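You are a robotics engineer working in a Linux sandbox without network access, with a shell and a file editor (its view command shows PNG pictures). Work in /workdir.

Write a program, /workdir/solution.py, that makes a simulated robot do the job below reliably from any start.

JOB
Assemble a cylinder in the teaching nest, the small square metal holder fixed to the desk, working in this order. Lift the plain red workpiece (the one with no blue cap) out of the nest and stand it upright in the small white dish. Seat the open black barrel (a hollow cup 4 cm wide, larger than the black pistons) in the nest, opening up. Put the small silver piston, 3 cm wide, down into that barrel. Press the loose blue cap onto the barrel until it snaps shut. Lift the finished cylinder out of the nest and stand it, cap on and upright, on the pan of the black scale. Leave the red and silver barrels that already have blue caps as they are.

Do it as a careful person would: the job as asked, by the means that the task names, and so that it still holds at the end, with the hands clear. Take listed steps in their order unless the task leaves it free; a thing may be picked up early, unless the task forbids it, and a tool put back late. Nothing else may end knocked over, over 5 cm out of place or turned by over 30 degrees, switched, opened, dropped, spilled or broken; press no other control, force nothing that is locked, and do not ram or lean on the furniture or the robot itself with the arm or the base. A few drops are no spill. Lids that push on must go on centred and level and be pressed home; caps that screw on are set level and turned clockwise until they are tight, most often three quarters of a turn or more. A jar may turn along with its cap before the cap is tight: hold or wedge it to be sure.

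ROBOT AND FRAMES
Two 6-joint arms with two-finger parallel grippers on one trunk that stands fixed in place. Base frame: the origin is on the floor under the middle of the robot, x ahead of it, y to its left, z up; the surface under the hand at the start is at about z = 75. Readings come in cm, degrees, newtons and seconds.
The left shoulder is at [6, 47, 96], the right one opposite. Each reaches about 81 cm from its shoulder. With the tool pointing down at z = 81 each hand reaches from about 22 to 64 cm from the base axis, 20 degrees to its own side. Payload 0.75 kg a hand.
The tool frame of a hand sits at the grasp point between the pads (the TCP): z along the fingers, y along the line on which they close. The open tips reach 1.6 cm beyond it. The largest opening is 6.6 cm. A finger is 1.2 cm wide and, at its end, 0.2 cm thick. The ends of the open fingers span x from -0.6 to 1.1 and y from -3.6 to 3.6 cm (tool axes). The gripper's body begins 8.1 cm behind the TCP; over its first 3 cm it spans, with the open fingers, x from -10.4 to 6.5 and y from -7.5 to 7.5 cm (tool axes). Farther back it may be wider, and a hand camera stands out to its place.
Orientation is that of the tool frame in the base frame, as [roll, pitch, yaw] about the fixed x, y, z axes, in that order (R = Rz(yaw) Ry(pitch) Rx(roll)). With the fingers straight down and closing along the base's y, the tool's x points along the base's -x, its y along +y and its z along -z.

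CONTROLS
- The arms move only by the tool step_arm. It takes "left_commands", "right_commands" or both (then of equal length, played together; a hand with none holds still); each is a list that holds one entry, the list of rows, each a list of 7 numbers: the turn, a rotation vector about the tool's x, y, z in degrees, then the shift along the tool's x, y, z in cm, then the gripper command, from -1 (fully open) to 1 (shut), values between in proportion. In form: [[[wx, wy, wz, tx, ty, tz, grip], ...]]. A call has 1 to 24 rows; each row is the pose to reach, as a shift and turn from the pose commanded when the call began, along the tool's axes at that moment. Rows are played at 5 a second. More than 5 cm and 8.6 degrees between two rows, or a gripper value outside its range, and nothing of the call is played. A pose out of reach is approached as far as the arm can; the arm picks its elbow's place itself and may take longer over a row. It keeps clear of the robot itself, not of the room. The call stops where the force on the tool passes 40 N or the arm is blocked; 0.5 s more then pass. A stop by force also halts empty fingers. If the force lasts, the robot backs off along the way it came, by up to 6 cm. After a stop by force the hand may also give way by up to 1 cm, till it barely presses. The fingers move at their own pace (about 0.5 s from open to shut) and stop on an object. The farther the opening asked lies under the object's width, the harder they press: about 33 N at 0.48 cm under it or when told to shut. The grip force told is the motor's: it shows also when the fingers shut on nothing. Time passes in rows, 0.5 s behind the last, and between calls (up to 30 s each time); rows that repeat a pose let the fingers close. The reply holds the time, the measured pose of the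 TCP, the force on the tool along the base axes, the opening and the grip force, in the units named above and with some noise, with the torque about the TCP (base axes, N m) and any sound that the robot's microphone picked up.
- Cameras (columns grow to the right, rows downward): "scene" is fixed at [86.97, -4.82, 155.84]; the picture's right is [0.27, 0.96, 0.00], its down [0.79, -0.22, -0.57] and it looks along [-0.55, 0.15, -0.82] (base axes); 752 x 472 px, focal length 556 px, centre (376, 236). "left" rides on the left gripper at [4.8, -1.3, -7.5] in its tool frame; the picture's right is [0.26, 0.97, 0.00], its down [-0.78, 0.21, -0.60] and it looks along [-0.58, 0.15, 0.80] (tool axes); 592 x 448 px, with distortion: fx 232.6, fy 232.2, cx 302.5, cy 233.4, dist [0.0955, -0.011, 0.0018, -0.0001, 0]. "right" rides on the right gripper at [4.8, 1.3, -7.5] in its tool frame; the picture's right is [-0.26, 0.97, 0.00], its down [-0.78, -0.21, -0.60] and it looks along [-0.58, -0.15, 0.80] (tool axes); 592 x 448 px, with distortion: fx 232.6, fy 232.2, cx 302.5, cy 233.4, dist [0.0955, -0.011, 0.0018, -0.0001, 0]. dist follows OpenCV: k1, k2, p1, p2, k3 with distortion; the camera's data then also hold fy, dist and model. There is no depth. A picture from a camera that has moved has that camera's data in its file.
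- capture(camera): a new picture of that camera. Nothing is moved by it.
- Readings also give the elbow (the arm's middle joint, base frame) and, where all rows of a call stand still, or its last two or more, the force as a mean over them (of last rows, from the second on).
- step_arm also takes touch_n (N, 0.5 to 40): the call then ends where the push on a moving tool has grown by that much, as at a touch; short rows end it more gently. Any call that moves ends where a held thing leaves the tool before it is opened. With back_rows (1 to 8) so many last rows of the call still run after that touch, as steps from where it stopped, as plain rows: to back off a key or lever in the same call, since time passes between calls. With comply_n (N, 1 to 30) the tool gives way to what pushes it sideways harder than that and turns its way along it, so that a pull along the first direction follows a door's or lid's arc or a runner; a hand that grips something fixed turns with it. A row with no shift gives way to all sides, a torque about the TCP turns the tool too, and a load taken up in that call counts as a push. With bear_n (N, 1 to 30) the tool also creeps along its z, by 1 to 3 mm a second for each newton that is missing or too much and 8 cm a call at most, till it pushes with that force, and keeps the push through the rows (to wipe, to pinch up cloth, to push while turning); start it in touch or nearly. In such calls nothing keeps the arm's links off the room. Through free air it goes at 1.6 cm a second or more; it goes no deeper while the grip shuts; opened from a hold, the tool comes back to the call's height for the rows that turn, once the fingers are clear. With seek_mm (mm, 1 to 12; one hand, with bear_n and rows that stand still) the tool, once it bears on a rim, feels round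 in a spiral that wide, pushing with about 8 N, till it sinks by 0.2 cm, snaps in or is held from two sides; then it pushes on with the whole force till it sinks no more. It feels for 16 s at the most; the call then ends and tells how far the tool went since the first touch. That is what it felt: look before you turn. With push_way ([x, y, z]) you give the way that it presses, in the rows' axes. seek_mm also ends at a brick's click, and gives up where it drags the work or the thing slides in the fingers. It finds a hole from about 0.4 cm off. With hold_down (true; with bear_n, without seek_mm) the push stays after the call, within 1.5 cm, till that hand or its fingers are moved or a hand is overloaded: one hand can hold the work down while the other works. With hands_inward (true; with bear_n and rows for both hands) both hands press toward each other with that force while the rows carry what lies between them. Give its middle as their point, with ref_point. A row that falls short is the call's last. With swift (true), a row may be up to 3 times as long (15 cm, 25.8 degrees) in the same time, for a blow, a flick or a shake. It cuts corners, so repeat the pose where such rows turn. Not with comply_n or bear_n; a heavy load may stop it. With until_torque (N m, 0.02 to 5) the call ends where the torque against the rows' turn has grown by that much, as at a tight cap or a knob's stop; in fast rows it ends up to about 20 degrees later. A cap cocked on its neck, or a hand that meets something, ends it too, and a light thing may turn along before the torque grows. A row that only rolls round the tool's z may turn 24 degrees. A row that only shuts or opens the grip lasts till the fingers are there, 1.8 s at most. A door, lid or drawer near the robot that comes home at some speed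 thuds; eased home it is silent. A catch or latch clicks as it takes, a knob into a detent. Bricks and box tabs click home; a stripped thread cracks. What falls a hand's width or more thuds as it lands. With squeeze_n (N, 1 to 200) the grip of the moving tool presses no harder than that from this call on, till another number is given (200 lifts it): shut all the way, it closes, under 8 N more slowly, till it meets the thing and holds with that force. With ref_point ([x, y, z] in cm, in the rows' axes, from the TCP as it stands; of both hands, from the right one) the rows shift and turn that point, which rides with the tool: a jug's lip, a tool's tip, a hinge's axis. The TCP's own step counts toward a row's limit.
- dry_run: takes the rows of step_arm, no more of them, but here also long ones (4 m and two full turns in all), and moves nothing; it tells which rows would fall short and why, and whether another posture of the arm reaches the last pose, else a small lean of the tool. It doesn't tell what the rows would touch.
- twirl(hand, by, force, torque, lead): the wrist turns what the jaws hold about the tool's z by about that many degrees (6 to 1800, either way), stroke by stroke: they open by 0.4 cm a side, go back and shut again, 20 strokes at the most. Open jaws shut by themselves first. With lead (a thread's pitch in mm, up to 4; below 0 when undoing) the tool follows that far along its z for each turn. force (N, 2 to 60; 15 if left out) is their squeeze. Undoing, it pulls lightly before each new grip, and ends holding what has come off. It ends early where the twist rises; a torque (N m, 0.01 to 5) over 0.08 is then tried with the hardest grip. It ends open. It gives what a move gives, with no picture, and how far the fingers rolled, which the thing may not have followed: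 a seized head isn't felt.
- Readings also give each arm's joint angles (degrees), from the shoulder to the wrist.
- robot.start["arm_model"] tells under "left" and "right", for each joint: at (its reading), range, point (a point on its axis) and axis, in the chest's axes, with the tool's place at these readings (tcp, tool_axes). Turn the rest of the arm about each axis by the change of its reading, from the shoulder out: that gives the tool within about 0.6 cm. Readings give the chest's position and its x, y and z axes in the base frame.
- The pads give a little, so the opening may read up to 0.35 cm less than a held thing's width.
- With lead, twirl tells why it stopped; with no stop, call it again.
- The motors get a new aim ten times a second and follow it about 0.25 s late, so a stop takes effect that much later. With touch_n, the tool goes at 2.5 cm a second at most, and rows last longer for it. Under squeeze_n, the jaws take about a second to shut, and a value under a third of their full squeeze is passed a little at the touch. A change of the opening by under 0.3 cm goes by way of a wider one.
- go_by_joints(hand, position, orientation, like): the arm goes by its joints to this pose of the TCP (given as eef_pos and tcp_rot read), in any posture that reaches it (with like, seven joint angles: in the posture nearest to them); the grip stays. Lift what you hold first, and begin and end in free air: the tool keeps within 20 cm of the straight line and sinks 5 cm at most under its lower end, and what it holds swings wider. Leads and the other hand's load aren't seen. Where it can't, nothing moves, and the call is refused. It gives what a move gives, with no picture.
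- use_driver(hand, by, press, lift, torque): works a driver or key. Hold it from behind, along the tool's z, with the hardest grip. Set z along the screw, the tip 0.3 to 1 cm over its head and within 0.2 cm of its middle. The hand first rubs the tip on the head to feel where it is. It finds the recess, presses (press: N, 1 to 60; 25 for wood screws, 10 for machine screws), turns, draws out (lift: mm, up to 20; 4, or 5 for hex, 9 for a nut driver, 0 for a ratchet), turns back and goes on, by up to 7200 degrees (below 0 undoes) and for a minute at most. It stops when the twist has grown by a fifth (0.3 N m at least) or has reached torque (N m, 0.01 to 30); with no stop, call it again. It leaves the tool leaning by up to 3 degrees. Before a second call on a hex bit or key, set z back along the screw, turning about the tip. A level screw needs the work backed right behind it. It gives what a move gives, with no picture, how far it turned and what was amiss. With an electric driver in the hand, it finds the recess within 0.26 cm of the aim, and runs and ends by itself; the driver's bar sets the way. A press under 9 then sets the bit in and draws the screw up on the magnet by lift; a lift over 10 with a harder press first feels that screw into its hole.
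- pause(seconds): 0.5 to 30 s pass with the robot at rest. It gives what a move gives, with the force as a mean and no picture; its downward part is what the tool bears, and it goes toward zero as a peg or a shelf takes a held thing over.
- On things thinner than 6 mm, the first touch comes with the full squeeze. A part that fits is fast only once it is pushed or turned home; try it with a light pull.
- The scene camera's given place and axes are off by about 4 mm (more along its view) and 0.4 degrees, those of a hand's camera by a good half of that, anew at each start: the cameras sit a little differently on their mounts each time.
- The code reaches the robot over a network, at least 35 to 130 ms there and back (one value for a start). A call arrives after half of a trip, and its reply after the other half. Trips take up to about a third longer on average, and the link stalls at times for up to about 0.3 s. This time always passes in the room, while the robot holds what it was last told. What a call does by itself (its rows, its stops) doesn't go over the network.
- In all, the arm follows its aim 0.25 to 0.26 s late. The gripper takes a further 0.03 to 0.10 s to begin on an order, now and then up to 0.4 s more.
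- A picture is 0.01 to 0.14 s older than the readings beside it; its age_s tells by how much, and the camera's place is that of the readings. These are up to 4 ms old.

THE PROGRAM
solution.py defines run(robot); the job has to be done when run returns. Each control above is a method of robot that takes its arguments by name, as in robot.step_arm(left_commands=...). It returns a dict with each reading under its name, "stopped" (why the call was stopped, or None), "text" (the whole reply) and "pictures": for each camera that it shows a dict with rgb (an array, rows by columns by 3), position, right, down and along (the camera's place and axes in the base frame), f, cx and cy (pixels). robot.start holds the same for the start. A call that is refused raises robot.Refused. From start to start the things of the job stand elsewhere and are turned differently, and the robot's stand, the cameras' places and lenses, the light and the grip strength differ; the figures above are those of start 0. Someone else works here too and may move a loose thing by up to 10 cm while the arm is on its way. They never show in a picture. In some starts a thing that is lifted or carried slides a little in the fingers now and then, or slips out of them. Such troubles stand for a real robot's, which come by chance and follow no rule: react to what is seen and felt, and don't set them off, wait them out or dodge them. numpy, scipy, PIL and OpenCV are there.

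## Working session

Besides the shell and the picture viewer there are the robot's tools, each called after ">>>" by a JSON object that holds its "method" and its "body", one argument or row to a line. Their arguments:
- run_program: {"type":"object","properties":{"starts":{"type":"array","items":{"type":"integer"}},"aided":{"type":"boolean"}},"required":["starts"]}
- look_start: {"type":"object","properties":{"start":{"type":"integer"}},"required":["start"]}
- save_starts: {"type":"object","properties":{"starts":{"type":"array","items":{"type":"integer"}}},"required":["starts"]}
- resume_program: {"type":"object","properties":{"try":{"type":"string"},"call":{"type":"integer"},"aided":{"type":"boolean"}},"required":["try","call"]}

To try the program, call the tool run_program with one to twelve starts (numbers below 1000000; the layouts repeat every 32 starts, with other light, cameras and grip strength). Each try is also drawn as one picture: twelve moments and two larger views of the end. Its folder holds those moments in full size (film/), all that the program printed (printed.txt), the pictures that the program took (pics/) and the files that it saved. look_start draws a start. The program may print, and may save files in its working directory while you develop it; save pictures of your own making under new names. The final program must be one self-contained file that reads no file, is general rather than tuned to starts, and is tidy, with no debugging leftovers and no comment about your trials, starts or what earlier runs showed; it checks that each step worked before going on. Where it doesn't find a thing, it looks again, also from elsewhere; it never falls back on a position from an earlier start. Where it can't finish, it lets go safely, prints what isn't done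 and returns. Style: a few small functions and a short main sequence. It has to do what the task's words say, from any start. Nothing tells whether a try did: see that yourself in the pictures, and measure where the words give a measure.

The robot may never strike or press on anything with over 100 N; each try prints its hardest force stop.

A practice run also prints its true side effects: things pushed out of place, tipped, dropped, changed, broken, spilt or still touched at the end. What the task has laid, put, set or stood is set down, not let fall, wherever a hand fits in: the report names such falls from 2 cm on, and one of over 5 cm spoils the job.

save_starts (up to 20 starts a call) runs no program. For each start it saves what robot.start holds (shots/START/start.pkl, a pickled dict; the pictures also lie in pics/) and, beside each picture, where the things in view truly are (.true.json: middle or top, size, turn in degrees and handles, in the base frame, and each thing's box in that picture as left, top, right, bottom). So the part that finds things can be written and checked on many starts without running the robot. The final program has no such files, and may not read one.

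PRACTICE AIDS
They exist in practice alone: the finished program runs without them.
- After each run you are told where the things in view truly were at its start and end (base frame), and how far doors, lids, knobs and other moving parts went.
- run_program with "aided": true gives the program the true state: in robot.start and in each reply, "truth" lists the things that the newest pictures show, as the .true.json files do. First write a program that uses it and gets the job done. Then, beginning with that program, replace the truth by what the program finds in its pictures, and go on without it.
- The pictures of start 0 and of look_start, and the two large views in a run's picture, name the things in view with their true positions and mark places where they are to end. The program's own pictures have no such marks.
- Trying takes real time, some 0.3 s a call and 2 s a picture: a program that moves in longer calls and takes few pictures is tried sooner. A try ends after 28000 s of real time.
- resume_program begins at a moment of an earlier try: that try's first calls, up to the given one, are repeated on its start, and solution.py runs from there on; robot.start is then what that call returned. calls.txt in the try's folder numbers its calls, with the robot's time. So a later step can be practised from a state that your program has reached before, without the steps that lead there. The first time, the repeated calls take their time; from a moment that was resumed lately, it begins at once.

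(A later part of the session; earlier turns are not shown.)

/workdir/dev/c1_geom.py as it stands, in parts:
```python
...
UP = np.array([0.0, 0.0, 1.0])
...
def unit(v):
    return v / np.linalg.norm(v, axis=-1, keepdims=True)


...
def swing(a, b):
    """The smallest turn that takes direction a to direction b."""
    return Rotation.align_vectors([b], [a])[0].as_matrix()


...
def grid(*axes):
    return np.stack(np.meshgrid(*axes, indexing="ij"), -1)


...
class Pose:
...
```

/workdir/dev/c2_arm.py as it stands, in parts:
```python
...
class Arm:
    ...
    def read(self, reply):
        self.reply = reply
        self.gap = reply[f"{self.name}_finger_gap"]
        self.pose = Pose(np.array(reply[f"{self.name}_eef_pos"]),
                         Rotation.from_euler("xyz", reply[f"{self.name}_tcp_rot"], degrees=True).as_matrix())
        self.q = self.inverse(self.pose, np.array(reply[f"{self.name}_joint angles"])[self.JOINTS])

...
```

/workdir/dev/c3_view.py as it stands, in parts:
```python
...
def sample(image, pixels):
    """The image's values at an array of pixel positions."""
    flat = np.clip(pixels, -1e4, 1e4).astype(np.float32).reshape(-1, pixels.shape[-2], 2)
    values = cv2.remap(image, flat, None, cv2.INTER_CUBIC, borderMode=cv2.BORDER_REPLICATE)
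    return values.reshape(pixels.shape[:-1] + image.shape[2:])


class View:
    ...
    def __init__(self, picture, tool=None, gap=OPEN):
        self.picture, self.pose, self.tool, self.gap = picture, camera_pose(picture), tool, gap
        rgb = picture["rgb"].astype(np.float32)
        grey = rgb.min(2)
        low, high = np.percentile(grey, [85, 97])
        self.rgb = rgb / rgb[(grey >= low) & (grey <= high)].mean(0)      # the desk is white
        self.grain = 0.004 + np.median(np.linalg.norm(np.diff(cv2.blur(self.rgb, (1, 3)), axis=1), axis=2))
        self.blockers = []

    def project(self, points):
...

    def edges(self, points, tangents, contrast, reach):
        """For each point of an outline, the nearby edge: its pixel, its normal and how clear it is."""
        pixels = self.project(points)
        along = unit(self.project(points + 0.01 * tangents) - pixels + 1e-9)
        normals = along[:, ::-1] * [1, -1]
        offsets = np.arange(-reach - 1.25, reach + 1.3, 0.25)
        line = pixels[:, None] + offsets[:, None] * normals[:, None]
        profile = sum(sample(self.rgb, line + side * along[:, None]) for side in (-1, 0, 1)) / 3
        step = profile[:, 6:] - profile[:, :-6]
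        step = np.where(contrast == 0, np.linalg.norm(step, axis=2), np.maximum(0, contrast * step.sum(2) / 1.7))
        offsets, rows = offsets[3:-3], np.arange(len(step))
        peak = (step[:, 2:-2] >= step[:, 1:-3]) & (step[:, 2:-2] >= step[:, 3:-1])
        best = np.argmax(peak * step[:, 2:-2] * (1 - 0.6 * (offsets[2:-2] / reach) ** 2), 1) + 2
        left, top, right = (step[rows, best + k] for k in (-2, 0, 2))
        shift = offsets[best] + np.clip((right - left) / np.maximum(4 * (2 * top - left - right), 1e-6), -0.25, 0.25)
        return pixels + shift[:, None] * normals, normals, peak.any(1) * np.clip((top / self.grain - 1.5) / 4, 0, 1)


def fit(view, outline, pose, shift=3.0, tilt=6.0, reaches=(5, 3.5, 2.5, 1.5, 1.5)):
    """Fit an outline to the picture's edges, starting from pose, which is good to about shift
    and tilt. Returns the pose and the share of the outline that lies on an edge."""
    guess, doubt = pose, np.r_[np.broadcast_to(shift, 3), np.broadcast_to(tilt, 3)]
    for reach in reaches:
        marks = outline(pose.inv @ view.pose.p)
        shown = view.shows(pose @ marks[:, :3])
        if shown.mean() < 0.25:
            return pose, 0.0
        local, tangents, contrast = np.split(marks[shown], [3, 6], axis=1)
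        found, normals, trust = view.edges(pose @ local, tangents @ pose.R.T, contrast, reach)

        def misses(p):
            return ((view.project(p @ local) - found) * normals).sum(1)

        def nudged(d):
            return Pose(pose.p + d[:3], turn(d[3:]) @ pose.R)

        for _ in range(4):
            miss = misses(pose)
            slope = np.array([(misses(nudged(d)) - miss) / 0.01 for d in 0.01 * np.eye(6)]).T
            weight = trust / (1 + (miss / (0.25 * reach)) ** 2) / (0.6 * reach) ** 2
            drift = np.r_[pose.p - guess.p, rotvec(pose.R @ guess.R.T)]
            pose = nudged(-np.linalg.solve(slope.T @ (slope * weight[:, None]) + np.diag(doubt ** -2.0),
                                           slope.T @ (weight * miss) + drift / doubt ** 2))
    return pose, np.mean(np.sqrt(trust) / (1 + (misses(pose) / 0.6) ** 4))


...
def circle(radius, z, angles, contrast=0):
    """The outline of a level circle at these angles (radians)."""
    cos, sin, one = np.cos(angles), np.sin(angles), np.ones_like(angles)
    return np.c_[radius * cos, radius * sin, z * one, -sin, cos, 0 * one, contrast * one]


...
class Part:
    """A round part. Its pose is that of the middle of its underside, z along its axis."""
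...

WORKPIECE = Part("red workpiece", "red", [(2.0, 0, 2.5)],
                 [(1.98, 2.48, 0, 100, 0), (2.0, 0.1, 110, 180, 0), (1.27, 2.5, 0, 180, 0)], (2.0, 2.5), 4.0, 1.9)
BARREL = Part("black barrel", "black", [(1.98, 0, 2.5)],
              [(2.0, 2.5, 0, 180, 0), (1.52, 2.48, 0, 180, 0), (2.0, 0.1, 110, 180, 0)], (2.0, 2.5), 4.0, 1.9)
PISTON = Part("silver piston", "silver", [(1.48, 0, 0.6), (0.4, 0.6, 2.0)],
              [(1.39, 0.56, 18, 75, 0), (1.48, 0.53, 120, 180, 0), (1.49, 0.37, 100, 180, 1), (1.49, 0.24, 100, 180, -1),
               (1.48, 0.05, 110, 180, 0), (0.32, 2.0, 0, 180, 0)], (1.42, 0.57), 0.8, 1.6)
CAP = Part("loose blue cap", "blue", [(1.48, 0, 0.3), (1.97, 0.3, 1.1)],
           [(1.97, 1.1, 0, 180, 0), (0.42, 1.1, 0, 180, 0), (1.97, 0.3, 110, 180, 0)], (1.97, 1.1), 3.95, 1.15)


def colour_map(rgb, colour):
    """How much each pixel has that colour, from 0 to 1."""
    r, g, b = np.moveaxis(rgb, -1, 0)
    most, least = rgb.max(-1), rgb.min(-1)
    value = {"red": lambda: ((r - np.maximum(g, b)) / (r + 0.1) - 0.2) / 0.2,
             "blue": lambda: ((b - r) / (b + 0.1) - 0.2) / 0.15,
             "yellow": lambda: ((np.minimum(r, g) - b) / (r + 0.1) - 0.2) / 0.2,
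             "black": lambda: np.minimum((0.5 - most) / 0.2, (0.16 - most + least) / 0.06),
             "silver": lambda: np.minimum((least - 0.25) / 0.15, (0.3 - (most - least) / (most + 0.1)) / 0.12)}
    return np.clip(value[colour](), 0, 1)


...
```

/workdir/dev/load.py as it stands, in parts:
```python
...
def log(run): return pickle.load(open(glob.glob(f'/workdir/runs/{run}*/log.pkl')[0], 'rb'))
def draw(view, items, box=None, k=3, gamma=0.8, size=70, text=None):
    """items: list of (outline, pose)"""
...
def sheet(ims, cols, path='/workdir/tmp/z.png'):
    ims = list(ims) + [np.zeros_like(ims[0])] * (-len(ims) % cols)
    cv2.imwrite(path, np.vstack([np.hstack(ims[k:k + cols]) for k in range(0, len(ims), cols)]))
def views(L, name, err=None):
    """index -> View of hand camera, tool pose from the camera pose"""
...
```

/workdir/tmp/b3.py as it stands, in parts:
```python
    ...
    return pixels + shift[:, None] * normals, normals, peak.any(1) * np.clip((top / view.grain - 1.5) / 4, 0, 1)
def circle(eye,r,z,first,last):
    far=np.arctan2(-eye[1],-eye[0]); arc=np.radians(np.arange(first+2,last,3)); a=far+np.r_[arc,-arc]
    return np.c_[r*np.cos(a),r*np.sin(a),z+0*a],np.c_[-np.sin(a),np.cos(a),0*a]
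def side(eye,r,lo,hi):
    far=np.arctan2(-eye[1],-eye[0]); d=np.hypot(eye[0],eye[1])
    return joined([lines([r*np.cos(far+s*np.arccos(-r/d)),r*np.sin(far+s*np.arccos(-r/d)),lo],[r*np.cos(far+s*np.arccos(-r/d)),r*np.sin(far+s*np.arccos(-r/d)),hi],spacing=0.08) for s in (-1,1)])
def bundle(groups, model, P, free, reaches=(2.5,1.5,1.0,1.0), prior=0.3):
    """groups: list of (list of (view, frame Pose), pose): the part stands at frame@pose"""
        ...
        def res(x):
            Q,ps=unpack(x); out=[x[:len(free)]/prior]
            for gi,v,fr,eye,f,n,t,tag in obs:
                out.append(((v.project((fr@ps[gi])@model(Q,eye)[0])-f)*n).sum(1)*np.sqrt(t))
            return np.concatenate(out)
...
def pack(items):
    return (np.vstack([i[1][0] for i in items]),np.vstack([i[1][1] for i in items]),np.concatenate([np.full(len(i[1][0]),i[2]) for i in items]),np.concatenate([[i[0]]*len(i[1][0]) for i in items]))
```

View /workdir/tmp/z.png

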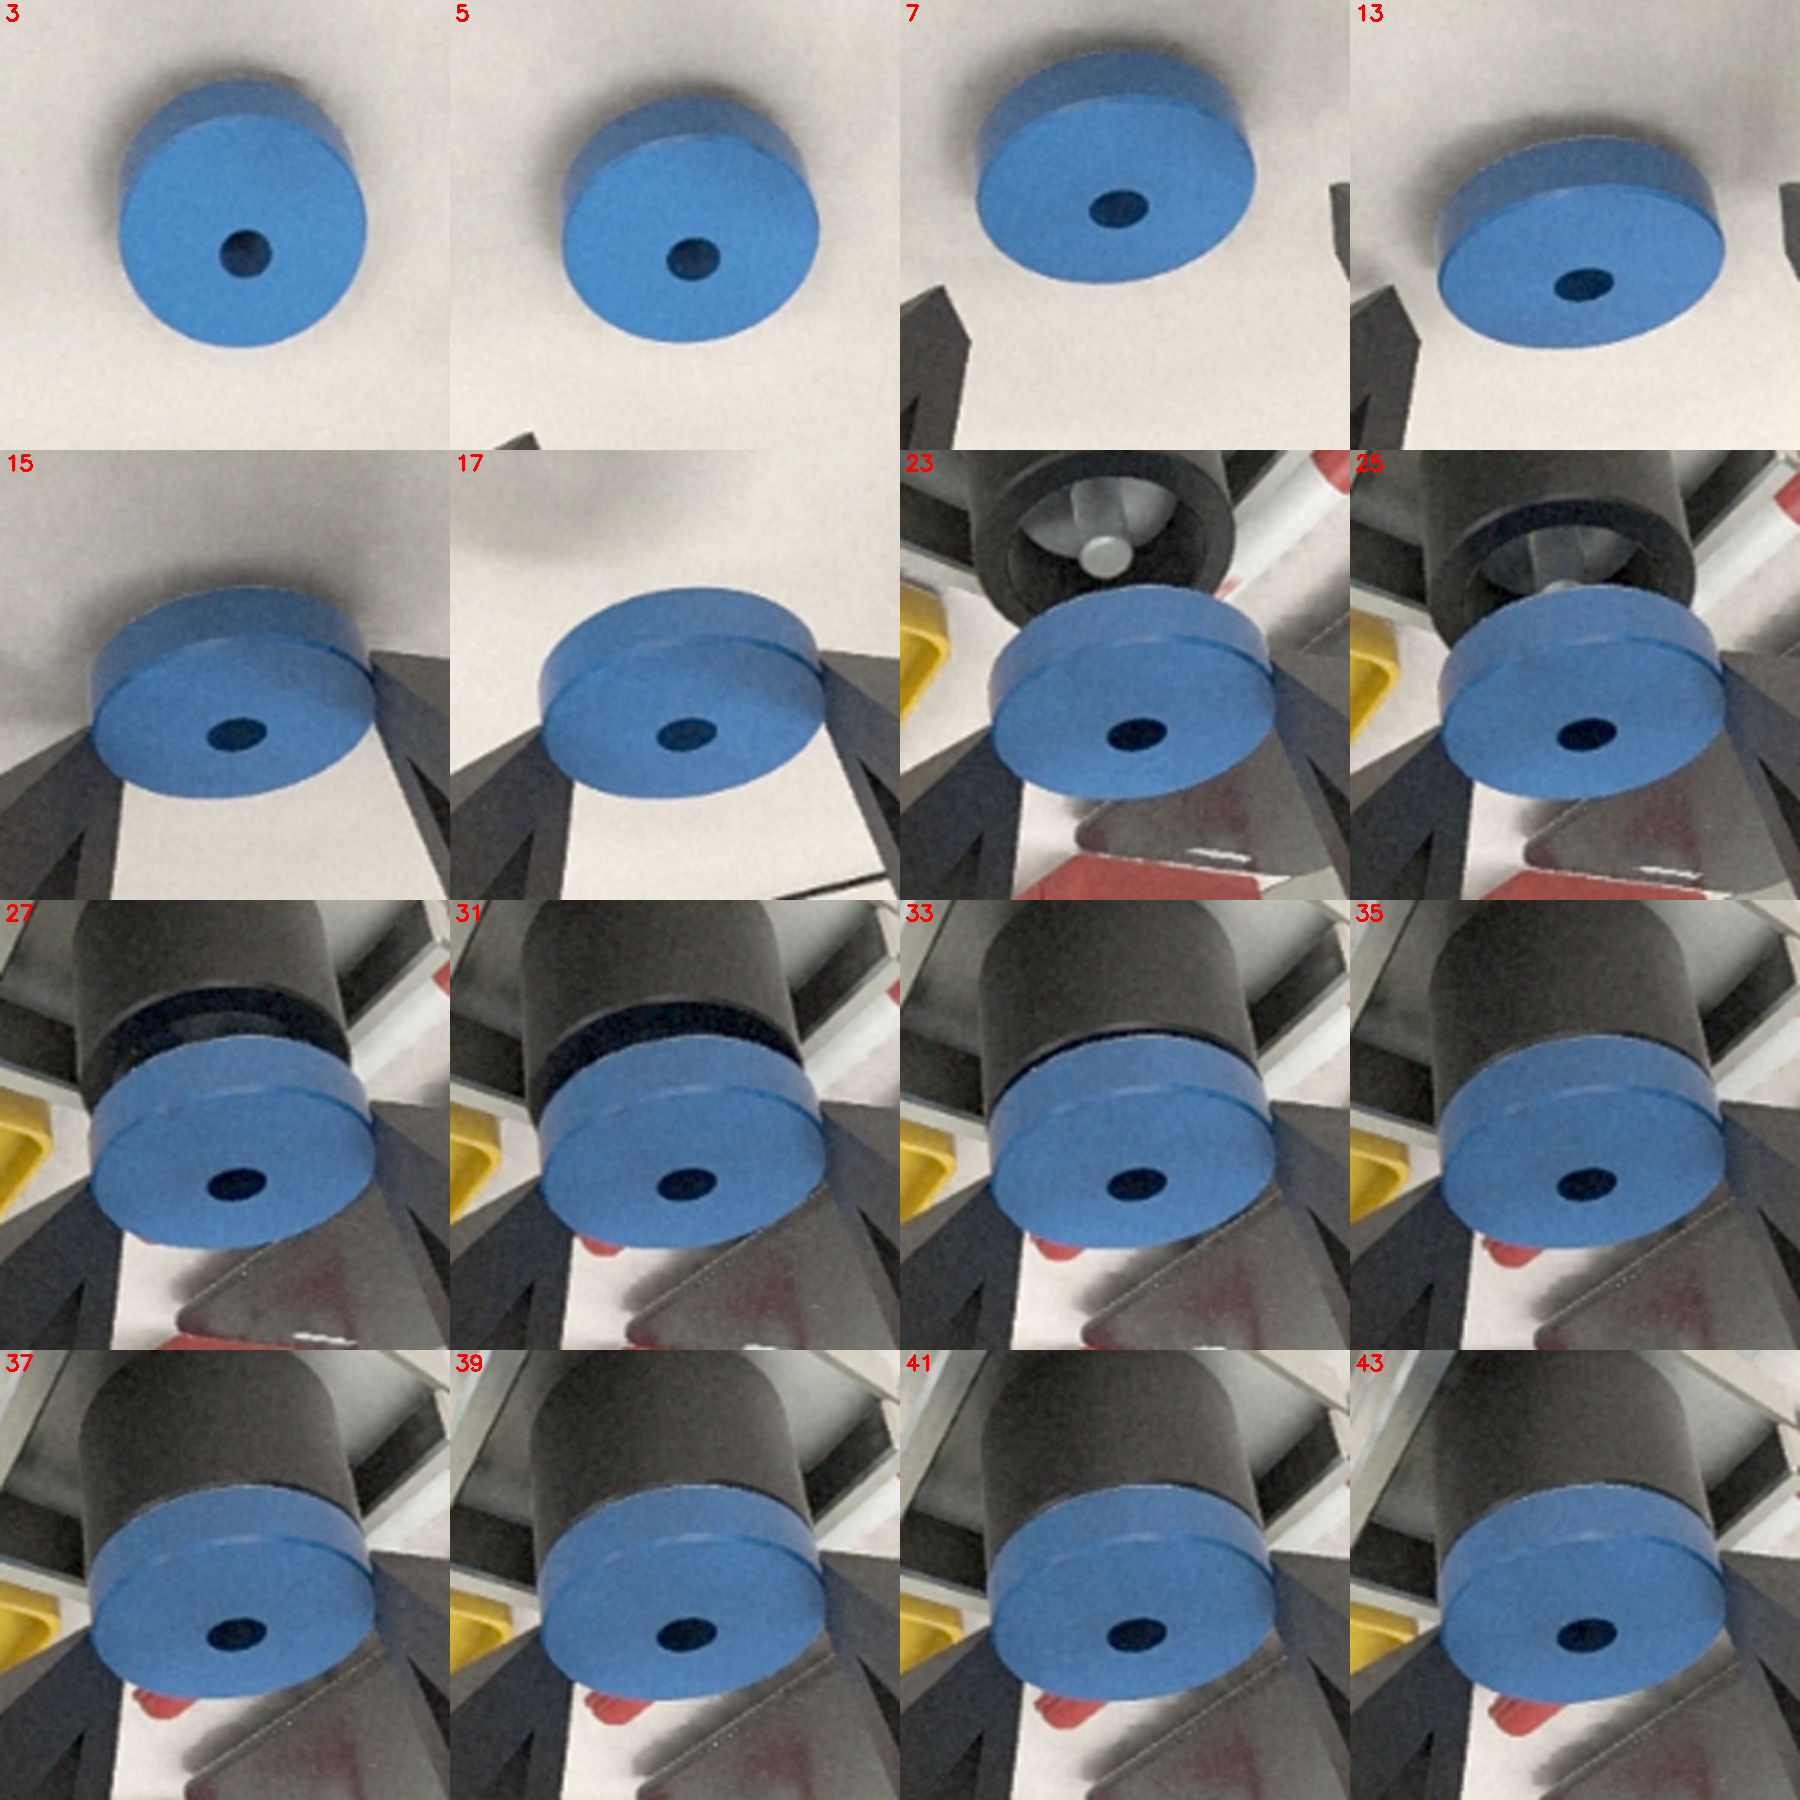

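```bash
cd /workdir; sed -i 's/^def circle(eye/def arc(eye/; s/    return joined(\[lines(\(.*\)) for s in (-1,1)\])/    o=np.vstack([lines(\1) for s in (-1,1)]); return o[:,:3],o[:,3:6]/' tmp/b3.py; cat > tmp/b8.py <<'E'
exec(open('tmp/b3.py').read())
L=log('006'); V=views(L,'right',[-.11,-.04,-.16])
print({k:v for k,v in L[34]['r'].items() if not k.startswith(('left','right','chest','text','truth'))})
def model(P,eye):
    return pack([('far',arc(eye,P['rf'],P['zf'],0,80),0),('near',arc(eye,P['rn'],P['zn'],115,180),0),
      ('hole',arc(eye,P['rh'],1.1,0,180),0),
      ('bot',arc(eye,P['r'],P['zb'],110,180),0),('side',side(eye,P['rs'],0.4,1.0),0)])
I=Pose(np.zeros(3))
base={i:v.rgb.copy() for i,v in V.items()}
for g in (1,1.6,2.2):
    for i,v in V.items(): v.rgb=base[i]**g
    P=dict(r=1.97,rf=1.95,rn=1.97,rs=1.97,zf=1.1,zn=1.08,zb=0.3,rh=0.42)
    held=Pose(np.array([.89,0,2.1]),swing(UP,[-.54,0,-.84]))
    groups=[([(V[i],I) for i in (3,5,7,13)],Pose(np.array([64.92,-18.84,75.09])))]+[([(V[i],V[i].tool)],held) for i in (17,19,25,31,37)]
    P,poses=bundle(groups,model,P,['rf','rn','rs','zn','zb','rh'],reaches=(2,1.5,1),prior=0.05)
E
python3 tmp/b8.py
```

```text
{'stopped': None, 'clock': 188.7, 'heard': 'snap', 'pictures': {}}
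{'r': 1.97, 'rf': 1.934, 'rn': 2.074, 'rs': 1.972, 'zf': 1.1, 'zn': 1.213, 'zb': 0.332, 'rh': 0.421}
  pose [ 64.9  -18.84  75.11] [ 0.4 -0.1]
  pose [0.91 0.   2.06] [-30.5  -0.2]
  pose [0.91 0.   2.06] [-30.3  -0.3]
  pose [1.03 0.04 1.81] [-30.3  -0.3]
  pose [1.   0.03 1.87] [-30.4  -0.4]
  pose [0.99 0.03 1.89] [-30.2  -0.3]
    0 far:+0.02/1.0 near:+0.21/0.7 hole:+0.09/1.0 bot:+0.38/0.9 side:-0.52/1.0
    0 far:+0.14/1.0 near:+0.25/0.9 hole:+0.04/1.0 bot:-0.10/1.0 side:-0.06/1.0
    0 far:-0.03/1.0 near:-0.22/0.7 hole:+0.08/1.0 bot:+0.16/1.0 side:-0.07/1.0
    0 far:-0.09/1.0 near:-0.07/0.8 hole:+0.02/1.0 bot:+0.05/0.9 side:+0.18/0.9
    1 far:-0.02/0.9 near:-0.08/0.6 hole:+0.05/1.0 bot:+0.00/1.0 side:+0.10/0.5
    2 far:+0.03/0.9 near:-0.10/0.7 hole:-0.00/1.0 bot:+0.10/1.0 side:+0.24/0.5
    3 far:-0.01/0.9 near:+0.69/0.6 hole:-0.07/1.0 bot:+0.42/0.5 side:+0.09/0.5
    4 far:+0.02/0.9 near:+0.20/0.7 hole:-0.04/1.0 bot:+0.02/1.0 side:+0.12/0.5
    5 far:+0.02/0.8 near:+0.16/0.6 hole:-0.02/1.0 bot:+0.02/1.0 side:+0.12/0.5
{'r': 1.97, 'rf': 1.936, 'rn': 1.935, 'rs': 1.981, 'zf': 1.1, 'zn': 1.095, 'zb': 0.326, 'rh': 0.429}
  pose [ 64.9  -18.84  75.11] [ 0.2 -0.2]
  pose [ 0.9  -0.    2.07] [-30.4  -0.1]
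  pose [ 0.9  -0.    2.07] [-30.3  -0.1]
  pose [0.96 0.02 1.94] [-30.3  -0.1]
  pose [0.96 0.02 1.96] [-30.3  -0.1]
  pose [0.97 0.02 1.94] [-30.2  -0.1]
    0 far:+0.03/1.0 near:+0.36/0.6 hole:+0.06/1.0 bot:+0.35/0.9 side:-0.53/1.0
    0 far:+0.15/1.0 near:-0.13/0.8 hole:+0.01/1.0 bot:-0.11/0.9 side:-0.04/0.9
    0 far:-0.02/1.0 near:+0.06/0.8 hole:+0.04/1.0 bot:+0.16/0.8 side:-0.13/1.0
    0 far:-0.07/1.0 near:+0.05/0.9 hole:-0.00/1.0 bot:+0.16/0.8 side:+0.29/0.9
    1 far:-0.01/0.9 near:+0.02/0.6 hole:+0.02/1.0 bot:+0.01/1.0 side:+0.01/0.4
    2 far:-0.02/0.9 near:+0.01/0.7 hole:+0.01/1.0 bot:+0.06/1.0 side:+0.17/0.5
    3 far:-0.03/0.9 near:+0.01/0.7 hole:-0.01/1.0 bot:+0.05/1.0 side:+0.15/0.5
    4 far:-0.00/0.8 near:-0.03/0.6 hole:+0.00/1.0 bot:+0.06/1.0 side:+0.14/0.5
    5 far:+0.01/0.8 near:-0.05/0.6 hole:+0.01/1.0 bot:+0.03/1.0 side:+0.14/0.5
{'r': 1.97, 'rf': 1.935, 'rn': 1.934, 'rs': 1.983, 'zf': 1.1, 'zn': 1.095, 'zb': 0.321, 'rh': 0.435}
  pose [ 64.91 -18.84  75.11] [ 0.1 -0.2]
  pose [ 0.9  -0.    2.08] [-30.3  -0.1]
  pose [ 0.9  -0.    2.08] [-30.3  -0. ]
  pose [0.91 0.   2.05] [-30.3  -0. ]
  pose [ 0.9  -0.    2.07] [-30.3  -0.1]
  pose [0.92 0.   2.03] [-30.2   0. ]
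    0 far:+0.05/1.0 near:+0.36/0.6 hole:+0.06/1.0 bot:+0.30/0.7 side:-0.36/1.0
    0 far:+0.16/1.0 near:-0.15/0.8 hole:-0.01/1.0 bot:-0.07/0.7 side:-0.04/0.9
    0 far:-0.00/1.0 near:+0.04/0.8 hole:+0.02/1.0 bot:+0.18/0.6 side:-0.15/1.0
    0 far:-0.05/1.0 near:+0.01/0.9 hole:-0.02/1.0 bot:+0.26/0.7 side:+0.28/0.9
    1 far:+0.01/0.9 near:+0.02/0.6 hole:+0.01/1.0 bot:+0.01/1.0 side:+0.07/0.4
    2 far:-0.05/0.9 near:+0.04/0.7 hole:+0.03/1.0 bot:+0.02/1.0 side:+0.21/0.5
    3 far:-0.07/0.9 near:+0.02/0.6 hole:+0.02/1.0 bot:+0.06/1.0 side:+0.08/0.4
    4 far:-0.03/0.9 near:-0.02/0.6 hole:+0.02/1.0 bot:+0.05/1.0 side:+0.12/0.4
    5 far:-0.02/0.8 near:-0.02/0.6 hole:+0.02/1.0 bot:+0.03/1.0 side:+0.16/0.5
```

```bash
cd /workdir; python3 - <<'E'
s=open('dev/c3_view.py').read()
a=s.index('    def edges('); b=s.index('def fit(')
s=s[:a]+'''    def edges(self, points, tangents, contrast, reach):
        """For each point of an outline, the nearby edge: its pixel, its normal and how clear it is."""
        pixels = self.project(points)
        along = unit(self.project(points + 0.01 * tangents) - pixels + 1e-9)
        normals = along[:, ::-1] * [1, -1]
        offsets = np.arange(-reach - 1.75, reach + 1.8, 0.25)
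        line = pixels[:, None] + offsets[:, None] * normals[:, None]
        offsets = offsets[3:-3]

        def steps(image):
            profile = sum(sample(image, line + side * along[:, None]) for side in (-1, 0, 1)) / 3
            step = profile[:, 6:] - profile[:, :-6]
            return np.where(contrast == 0, np.linalg.norm(step, axis=2), np.maximum(0, contrast * step.sum(2) / 1.7))

        step = steps(self.rgb)
        tops = step * (step >= np.roll(step, 1, 1)) * (step >= np.roll(step, -1, 1)) * (np.abs(offsets) <= reach)
        best = np.argmax(tops * (1 - 0.6 * (offsets / reach) ** 2), 1)[:, None]
        # Only in linear light does an edge lie at the same place whatever is behind it.
        weight = steps(self.light) * (np.abs(offsets - offsets[best]) <= 1)
        weight = np.maximum(weight - 0.7 * weight.max(1, keepdims=True), 1e-12)
        clear = np.clip((np.take_along_axis(tops, best, 1)[:, 0] / self.grain - 1.5) / 4, 0, 1)
        return pixels + (weight @ offsets / weight.sum(1))[:, None] * normals, normals, clear


'''+s[b:]
s=s.replace('''        self.grain = ''','''        self.light = self.rgb ** 2.2
        self.grain = ''')
open('dev/c3_view.py','w').write(s)
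s=open('tmp/b3.py').read()
a=s.index('def edges('); b=s.index('def arc(')
s=s[:a]+"def edges(view,p,t,pol,reach): return view.edges(p,t,pol[:,None],reach)\n"+s[b:]
s=s.replace("    for gi,v,fr,eye,f,n,t,tag in obs:\n        m=","    for gi,v,fr,eye,f,n,t,tag in obs if VERBOSE else []:\n        m=")
open('tmp/b3.py','w').write("VERBOSE=0\n"+s)
E
cat > tmp/b9.py <<'E'
exec(open('tmp/b3.py').read())
E=[-.11,-.04,-.16]
A=views(log('004'),'right',E); B=views(log('005'),'right',E); C=views(log('006'),'right',E)
I=Pose(np.zeros(3))
def model(P,eye):
    return pack([('far',arc(eye,P['rf'],1.1,0,80),0),('near',arc(eye,P['rf'],P['zn'],115,180),0),
      ('hole',arc(eye,P['rh'],1.1,0,180),0),
      ('bot',arc(eye,P['r'],P['zb'],110,180),0),('side',side(eye,P['r'],0.4,1.0),0)])
P=dict(r=1.97,rf=1.935,zn=1.1,zb=0.32,rh=0.43)
held=Pose(np.array([.9,0,2.08]),swing(UP,[-.53,0,-.85]))
groups=[([(C[i],I) for i in (3,5,7,13)],Pose(np.array([64.92,-18.84,75.09])))]+[([(C[i],C[i].tool)],held) for i in (17,25,31,37)]
print('cap'); P,poses=bundle(groups,model,P,['r','rf','zn','zb','rh'],reaches=(2,1.5,1),prior=0.2)
capP=P; caps=poses
def model(P,eye):
    return pack([('far',arc(eye,P['rf'],2.5,0,80),0),('near',arc(eye,P['rn'],P['zt'],115,180),0),
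      ('in',arc(eye,P['ri'],2.5,0,180),0),
      ('bot',arc(eye,P['r'],P['zb'],115,180),0),('side',side(eye,P['r'],0.3,2.3),0)])
P=dict(r=2.0,rn=2.0,rf=2.0,zt=2.48,zb=0.08,ri=1.52)
groups=[([(A[i],I) for i in (36,38,40,43)],Pose(np.array([56.82,-17.53,74.9]))),([(A[58],I)],Pose(np.array([48.3,-1.25,78.65]))),([(B[20],I)],Pose(np.array([48.2,-1.14,78.74]))),([(C[19],I)],Pose(np.array([48.49,-1.02,78.74])))]
print('barrel'); P,poses=bundle(groups,model,P,['r','rn','rf','zt','zb','ri'],reaches=(2,1.5,1,1),prior=0.1)
P['r']=2.0
P,poses=bundle([(g[0],p) for g,p in zip(groups,poses)],model,P,['rn','rf','zt','zb','ri'],reaches=(2,1.5,1,1),prior=0.1)
def model(P,eye):
    return pack([('top',arc(eye,P['rt'],P['zt'],18,70),0),('topn',arc(eye,P['r'],P['zn'],120,180),0),
      ('oup',arc(eye,P['ro'],P['zo1'],100,180),1),('olo',arc(eye,P['ro'],P['zo0'],100,180),-1),
      ('bot',arc(eye,P['r'],P['zb'],110,180),0),('tip',arc(eye,P['rp'],2.0,0,180),0),('rod',side(eye,P['rr'],0.8,1.9),0)])
P=dict(r=1.48,rt=1.39,zt=0.58,zn=0.53,ro=1.49,zo1=0.37,zo0=0.24,zb=0.05,rp=0.32,rr=0.4)
held=Pose(np.array([1.21,0.01,2.4]),swing(UP,[-.58,0,-.815]))
groups=[([(B[i],I) for i in (3,5,7,14)],Pose(np.array([59.63,-3.3,75.46]),swing(UP,[-.01,-.014,1])))]+[([(B[i],B[i].tool)],held) for i in (18,20,26,34)]
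print('piston'); P,poses=bundle(groups,model,P,list(P),reaches=(1.5,1,1),prior=0.1)
def model(P,eye):
    return pack([('far',arc(eye,P['rf'],2.5,0,80),0),('near',arc(eye,P['rn'],P['zt'],115,180),0),
      ('in',arc(eye,P['ri'],2.5,0,180),0),
      ('bot',arc(eye,P['r'],P['zb'],115,180),0),('side',side(eye,P['r'],0.3,2.3),0)])
P=dict(r=2.0,rn=2.0,rf=1.98,zt=2.48,zb=0.08,ri=1.27)
groups=[([(A[i],I) for i in (5,7,9,16)],Pose(np.array([48.52,-1.34,78.7]))),([(A[20],A[20].tool)],Pose(np.array([1.15,-.04,3.06]),swing(UP,[-.37,0,-.93])))]
print('work'); VERBOSE=1; P,poses=bundle(groups,model,P,['rn','rf','zt','zb','ri'],reaches=(3,2,1.5,1,1),prior=0.1)
sheet([draw(A[i],[(lambda e:model(P,e)[0],poses[0])],k=3,size=80) for i in (5,9)]+[draw(A[20],[(lambda e:model(P,e)[0],A[20].tool@poses[1])],k=3,size=80)],3)
E
python3 tmp/b9.py
```

```text
cap
{'r': 1.999, 'rf': 1.95, 'zn': 1.097, 'zb': 0.337, 'rh': 0.438}
  pose [ 64.92 -18.83  75.1 ] [ 0.1 -0.3]
  pose [ 0.87 -0.01  2.14] [-30.2  -0.1]
  pose [0.91 0.   2.04] [-30.2   0. ]
  pose [ 0.9  -0.    2.07] [-30.2  -0. ]
  pose [0.92 0.   2.02] [-30.1   0. ]
barrel
{'r': 2.037, 'rn': 2.19, 'rf': 2.035, 'zt': 2.607, 'zb': -0.157, 'ri': 1.578}
  pose [ 56.75 -17.53  74.95] [0.9 0.6]
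  pose [47.94 -1.48 79.14] [1.3 0.6]
  pose [48.06 -1.26 78.91] [1.4 0.4]
  pose [48.51 -1.04 78.66] [1.2 1.6]
{'r': 2.0, 'rn': 2.284, 'rf': 2.024, 'zt': 2.751, 'zb': -0.247, 'ri': 1.553}
  pose [ 56.78 -17.51  74.92] [0.4 0.1]
  pose [47.72 -1.73 79.46] [-0.4  1.6]
  pose [47.99 -1.33 79.  ] [1.4 0.6]
  pose [48.15 -1.29 79.15] [1.2 1. ]
piston
{'r': 1.581, 'rt': 1.433, 'zt': 0.577, 'zn': 0.601, 'ro': 1.537, 'zo1': 0.408, 'zo0': 0.249, 'zb': 0.138, 'rp': 0.325, 'rr': 0.411}
  pose [59.57 -3.33 75.46] [ 0.1 -0.5]
  pose [1.14 0.07 2.49] [-31.3  -1. ]
  pose [1.64 0.21 0.62] [-25.9   3.7]
  pose [1.23 0.07 1.66] [-28.7  -0.2]
  pose [ 1.16 -0.03  2.61] [-34.4   1.5]
work
{'r': 2.0, 'rn': 2.019, 'rf': 1.933, 'zt': 2.411, 'zb': 0.117, 'ri': 1.253}
  pose [48.46 -1.39 78.78] [0.3 0.3]
  pose [ 1.23 -0.02  2.94] [-21.7   0.2]
    0 far:+0.14/0.9 near:+0.03/0.9 in:-0.10/1.0 bot:-0.09/0.7 side:+0.37/1.0
    0 far:+0.13/1.0 near:-0.01/0.9 in:+0.01/1.0 bot:-0.08/0.7 side:+0.14/1.0
    0 far:+0.07/1.0 near:+0.04/0.8 in:-0.04/0.9 bot:+0.01/0.6 side:-0.36/1.0
    0 far:+0.04/0.9 near:+0.16/0.8 in:+0.02/0.9 bot:+0.15/0.6 side:+0.13/1.0
    1 far:-0.06/0.9 near:+0.02/0.7 in:+0.03/1.0 bot:-0.00/1.0 side:+0.02/0.7
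```

View /workdir/tmp/z.png

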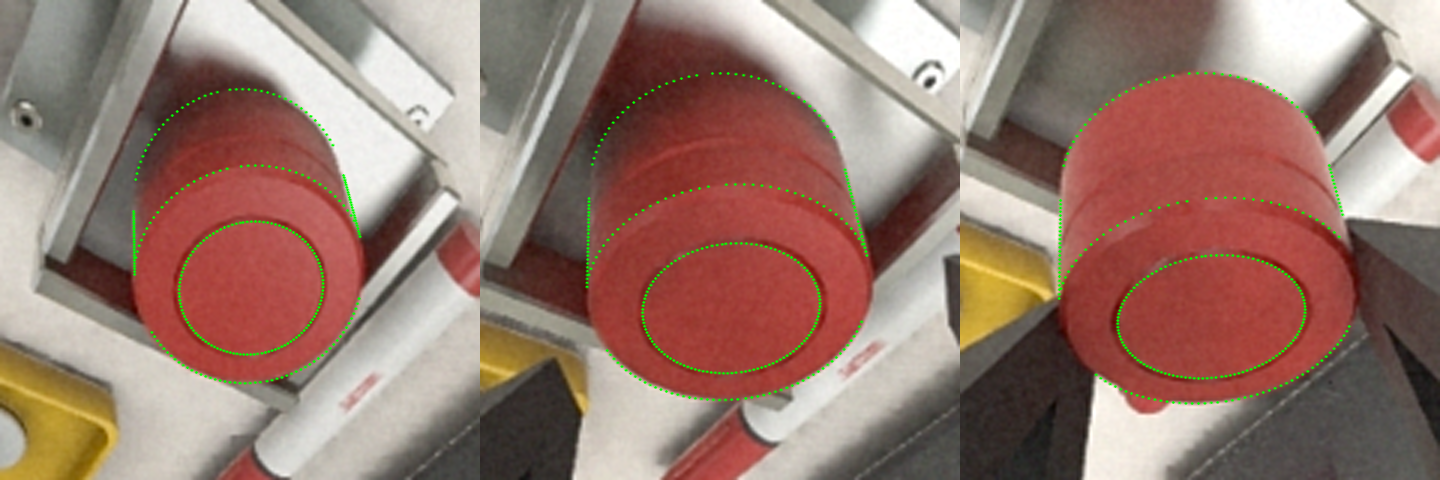

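```bash
cd /workdir; python3 - <<'E'
s=open('dev/c3_view.py').read()
a=s.index('        step = steps(self.rgb)\n'); b=s.index('def fit(')
s=s[:a]+'''        # Only in linear light does an edge lie at the same place whatever is behind it.
        top = steps(self.light)
        left, right = np.roll(top, 2, 1), np.roll(top, -2, 1)
        places = offsets + (right - left) / np.maximum(4 * (2 * top - left - right), 1e-9)
        strength = steps(self.rgb) * (np.abs(places - offsets) < 0.2) * (np.abs(offsets) <= reach) / self.grain
        best = np.arange(len(points)), np.argmax(strength * (1 - 0.6 * (offsets / reach) ** 2), 1)
        shift = np.clip(places[best], -reach, reach)
        return pixels + shift[:, None] * normals, normals, np.clip((strength[best] - 1.5) / 4, 0, 1)


'''+s[b:]
s=s.replace("(np.abs(places - offsets) < 0.2) *","(np.abs(places - offsets) < 0.2) * (top > left) *")
open('dev/c3_view.py','w').write(s)
E
python3 tmp/b9.py
```

```text
cap
{'r': 2.015, 'rf': 1.968, 'zn': 1.098, 'zb': 0.327, 'rh': 0.442}
  pose [ 64.92 -18.83  75.1 ] [ 0.1 -0.2]
  pose [ 0.83 -0.02  2.22] [-30.2  -0.1]
  pose [ 0.87 -0.01  2.14] [-30.3   0. ]
  pose [ 0.86 -0.01  2.16] [-30.2  -0. ]
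  pose [ 0.88 -0.01  2.11] [-30.1   0. ]
barrel
{'r': 2.006, 'rn': 2.016, 'rf': 2.014, 'zt': 2.474, 'zb': 0.11, 'ri': 1.549}
  pose [ 56.81 -17.53  74.91] [0.  0.4]
  pose [48.3  -1.27 78.67] [0.4 0.6]
  pose [48.17 -1.16 78.76] [0.7 0.1]
  pose [48.45 -1.05 78.76] [0.4 0.4]
{'r': 2.0, 'rn': 2.015, 'rf': 2.014, 'zt': 2.473, 'zb': 0.102, 'ri': 1.549}
  pose [ 56.81 -17.53  74.91] [0.1 0.5]
  pose [48.25 -1.29 78.74] [0.4 0.4]
  pose [48.18 -1.15 78.74] [0.8 0.1]
  pose [48.47 -1.04 78.73] [0.5 0.5]
piston
{'r': 1.821, 'rt': 1.727, 'zt': 0.665, 'zn': 0.485, 'ro': 1.883, 'zo1': 0.413, 'zo0': 0.244, 'zb': 0.033, 'rp': 0.324, 'rr': 0.42}
  pose [59.58 -3.33 75.46] [ 0.2 -0.2]
  pose [ 0.61 -0.19  4.28] [-38.2  -3.1]
  pose [ 1.13 -0.02  2.57] [-34.5  -0.5]
  pose [1.41 0.08 1.93] [-33.6   0.6]
  pose [1.61 0.1  1.78] [-37.2   0.4]
work
{'r': 2.0, 'rn': 2.011, 'rf': 1.932, 'zt': 2.399, 'zb': 0.123, 'ri': 1.253}
  pose [48.46 -1.4  78.78] [0.3 0.3]
  pose [ 1.24 -0.01  2.91] [-21.7   0.2]
    0 far:+0.16/0.9 near:+0.03/0.8 in:-0.10/1.0 bot:-0.12/0.7 side:+0.32/1.0
    0 far:+0.08/0.9 near:+0.01/0.8 in:+0.01/1.0 bot:-0.07/0.7 side:+0.16/1.0
    0 far:+0.09/1.0 near:+0.03/0.8 in:-0.04/0.9 bot:+0.03/0.6 side:-0.37/1.0
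    0 far:+0.03/0.9 near:+0.08/0.7 in:+0.02/0.9 bot:+0.13/0.5 side:+0.12/1.0
    1 far:-0.02/0.9 near:+0.05/0.7 in:+0.02/0.9 bot:-0.02/1.0 side:+0.04/0.7
```

```bash
cd /workdir; cat > tmp/b10.py <<'E'
exec(open('tmp/b3.py').read())
E=[-.11,-.04,-.16]
B=views(log('005'),'right',E)
I=Pose(np.zeros(3)); VERBOSE=1
def model(P,eye):
    return pack([('top',arc(eye,P['rt'],P['zt'],18,70),0),('topn',arc(eye,P['r'],P['zn'],120,180),0),
      ('oup',arc(eye,P['ro'],P['zo1'],100,180),1),('olo',arc(eye,P['ro'],P['zo0'],100,180),-1),
      ('bot',arc(eye,P['r'],P['zb'],110,180),0),('tip',arc(eye,P['rp'],2.0,0,180),0),('rod',side(eye,P['rr'],0.8,1.9),0)])
P=dict(r=1.48,rt=1.39,zt=0.58,zn=0.53,ro=1.49,zo1=0.37,zo0=0.24,zb=0.05,rp=0.32,rr=0.4)
held=Pose(np.array([1.21,0.01,2.4]),swing(UP,[-.58,0,-.815]))
groups=[([(B[i],I) for i in (3,5,7,14)],Pose(np.array([59.63,-3.3,75.46]),swing(UP,[-.01,-.014,1])))]
print('piston'); P,poses=bundle(groups,model,P,list(P),reaches=(1.5,),prior=0.1)
sheet([draw(B[i],[(lambda e:model(P,e)[0],poses[0])],k=5,size=50) for i in (3,7,14)],3)
E
python3 tmp/b10.py
```

```text
piston
{'r': 1.463, 'rt': 1.395, 'zt': 0.558, 'zn': 0.529, 'ro': 1.481, 'zo1': 0.389, 'zo0': 0.23, 'zb': 0.058, 'rp': 0.317, 'rr': 0.403}
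  pose [59.61 -3.31 75.45] [-0.5 -0.8]
    0 top:-0.09/1.0 topn:+0.27/1.0 oup:-0.34/0.8 olo:+0.23/1.0 bot:-0.24/1.0 tip:-0.01/0.9 rod:+0.18/1.0
    0 top:+0.10/1.0 topn:-0.09/1.0 oup:-0.40/0.9 olo:-0.04/1.0 bot:-0.35/1.0 tip:+0.06/0.9 rod:-0.05/1.0
    0 top:-0.06/1.0 topn:+0.18/1.0 oup:-0.07/1.0 olo:+0.18/1.0 bot:-0.01/1.0 tip:-0.04/1.0 rod:+0.08/1.0
    0 top:+0.12/0.6 topn:-0.01/1.0 oup:-0.10/1.0 olo:+0.05/1.0 bot:+0.04/1.0 tip:-0.01/0.8 rod:+0.10/1.0
```

View /workdir/tmp/z.png

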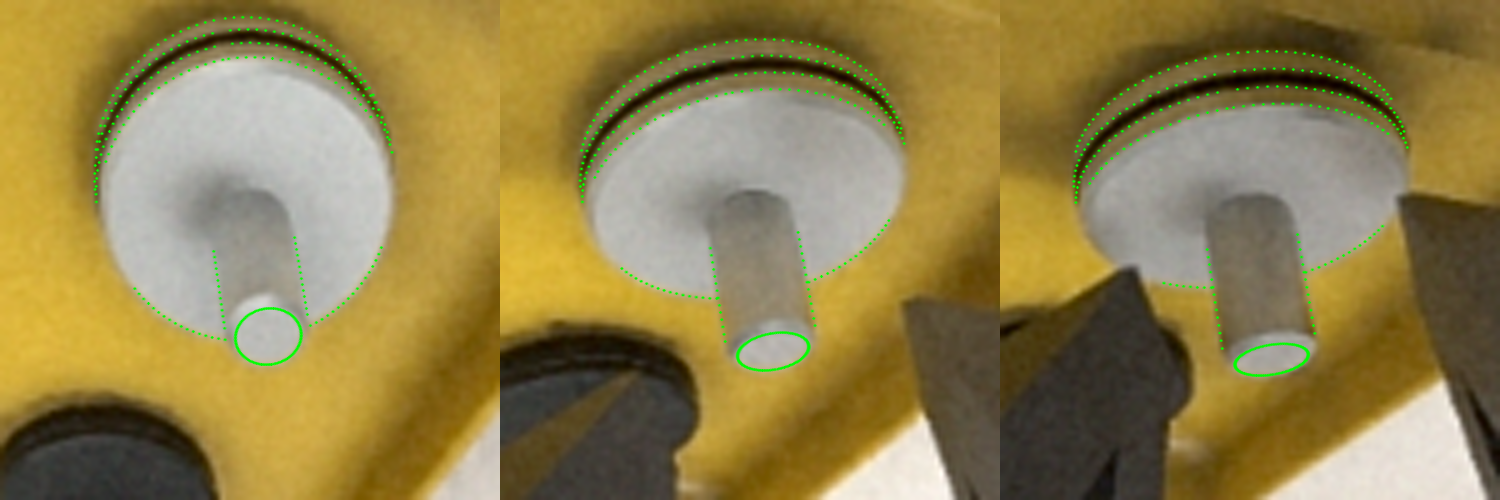

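```bash
cd /workdir; python3 - <<'E'
s=open('dev/c3_view.py').read()
a=s.index('WORKPIECE = '); b=s.index('def colour_map(')
s=s[:a]+'''WORKPIECE = Part("red workpiece", "red", [(2.0, 0, 2.5)],
                 [(1.94, 2.5, 0, 85, 0), (2.0, 2.4, 115, 180, 0), (2.0, 0.12, 110, 180, 0), (1.255, 2.5, 0, 180, 0)], (2.0, 2.5), 4.0, 1.9)
BARREL = Part("black barrel", "black", [(2.0, 0, 2.5)],
              [(2.01, 2.49, 0, 180, 0), (1.55, 2.5, 0, 180, 0), (2.0, 0.1, 110, 180, 0)], (2.0, 2.5), 4.0, 1.9)
PISTON = Part("silver piston", "silver", [(1.47, 0, 0.6), (0.4, 0.6, 2.0)],
              [(1.395, 0.56, 18, 75, 0), (1.465, 0.53, 120, 180, 0), (1.48, 0.385, 100, 180, 1), (1.48, 0.235, 100, 180, -1),
               (1.465, 0.055, 110, 180, 0), (0.32, 2.0, 0, 180, 0)], (1.42, 0.57), 0.8, 1.6)
CAP = Part("loose blue cap", "blue", [(1.48, 0, 0.3), (2.0, 0.3, 1.1)],
           [(1.955, 1.1, 0, 180, 0), (0.44, 1.1, 0, 180, 0), (2.0, 0.33, 110, 180, 0)], (1.97, 1.1), 3.95, 1.15)


'''+s[b:]
open('dev/c3_view.py','w').write(s)
E
cat > tmp/c1.py <<'E'
exec(open('dev/load.py').read())
A=views(log('004'),'right',[-.11,-.04,-.16])
ims=[]
def plan(v,z,mid,reach=6,cell=0.025,g=0.7):
    st=np.arange(-reach,reach,cell); P=grid(mid[0]+st,mid[1]+st,[z])[:,:,0]
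    im=(255*np.clip(sample(v.rgb,v.project(P))/1.15,0,1)**g).astype('uint8')[...,::-1].copy()
    for k in range(-reach,reach+1):
        c=int((k+reach)/cell)
        for j in range(-reach,reach+1): cv2.circle(im,(c,int((j+reach)/cell)),2,(0,0,255) if k==0 or j==0 else (0,200,0),-1)
    return im
for i in (4,49,58): ims.append(plan(A[i],79.7,[48.5,-1.3]))
for i in (22,25,33): ims.append(plan(A[i],76.1,[32.9,2.4]))
for i in (4,49,22): ims.append(cv2.resize(A[i].picture['rgb'][:448,72:520,::-1],(480,480)))
sheet(ims,3)
E
python3 tmp/c1.py
```

```text
(no output)
```

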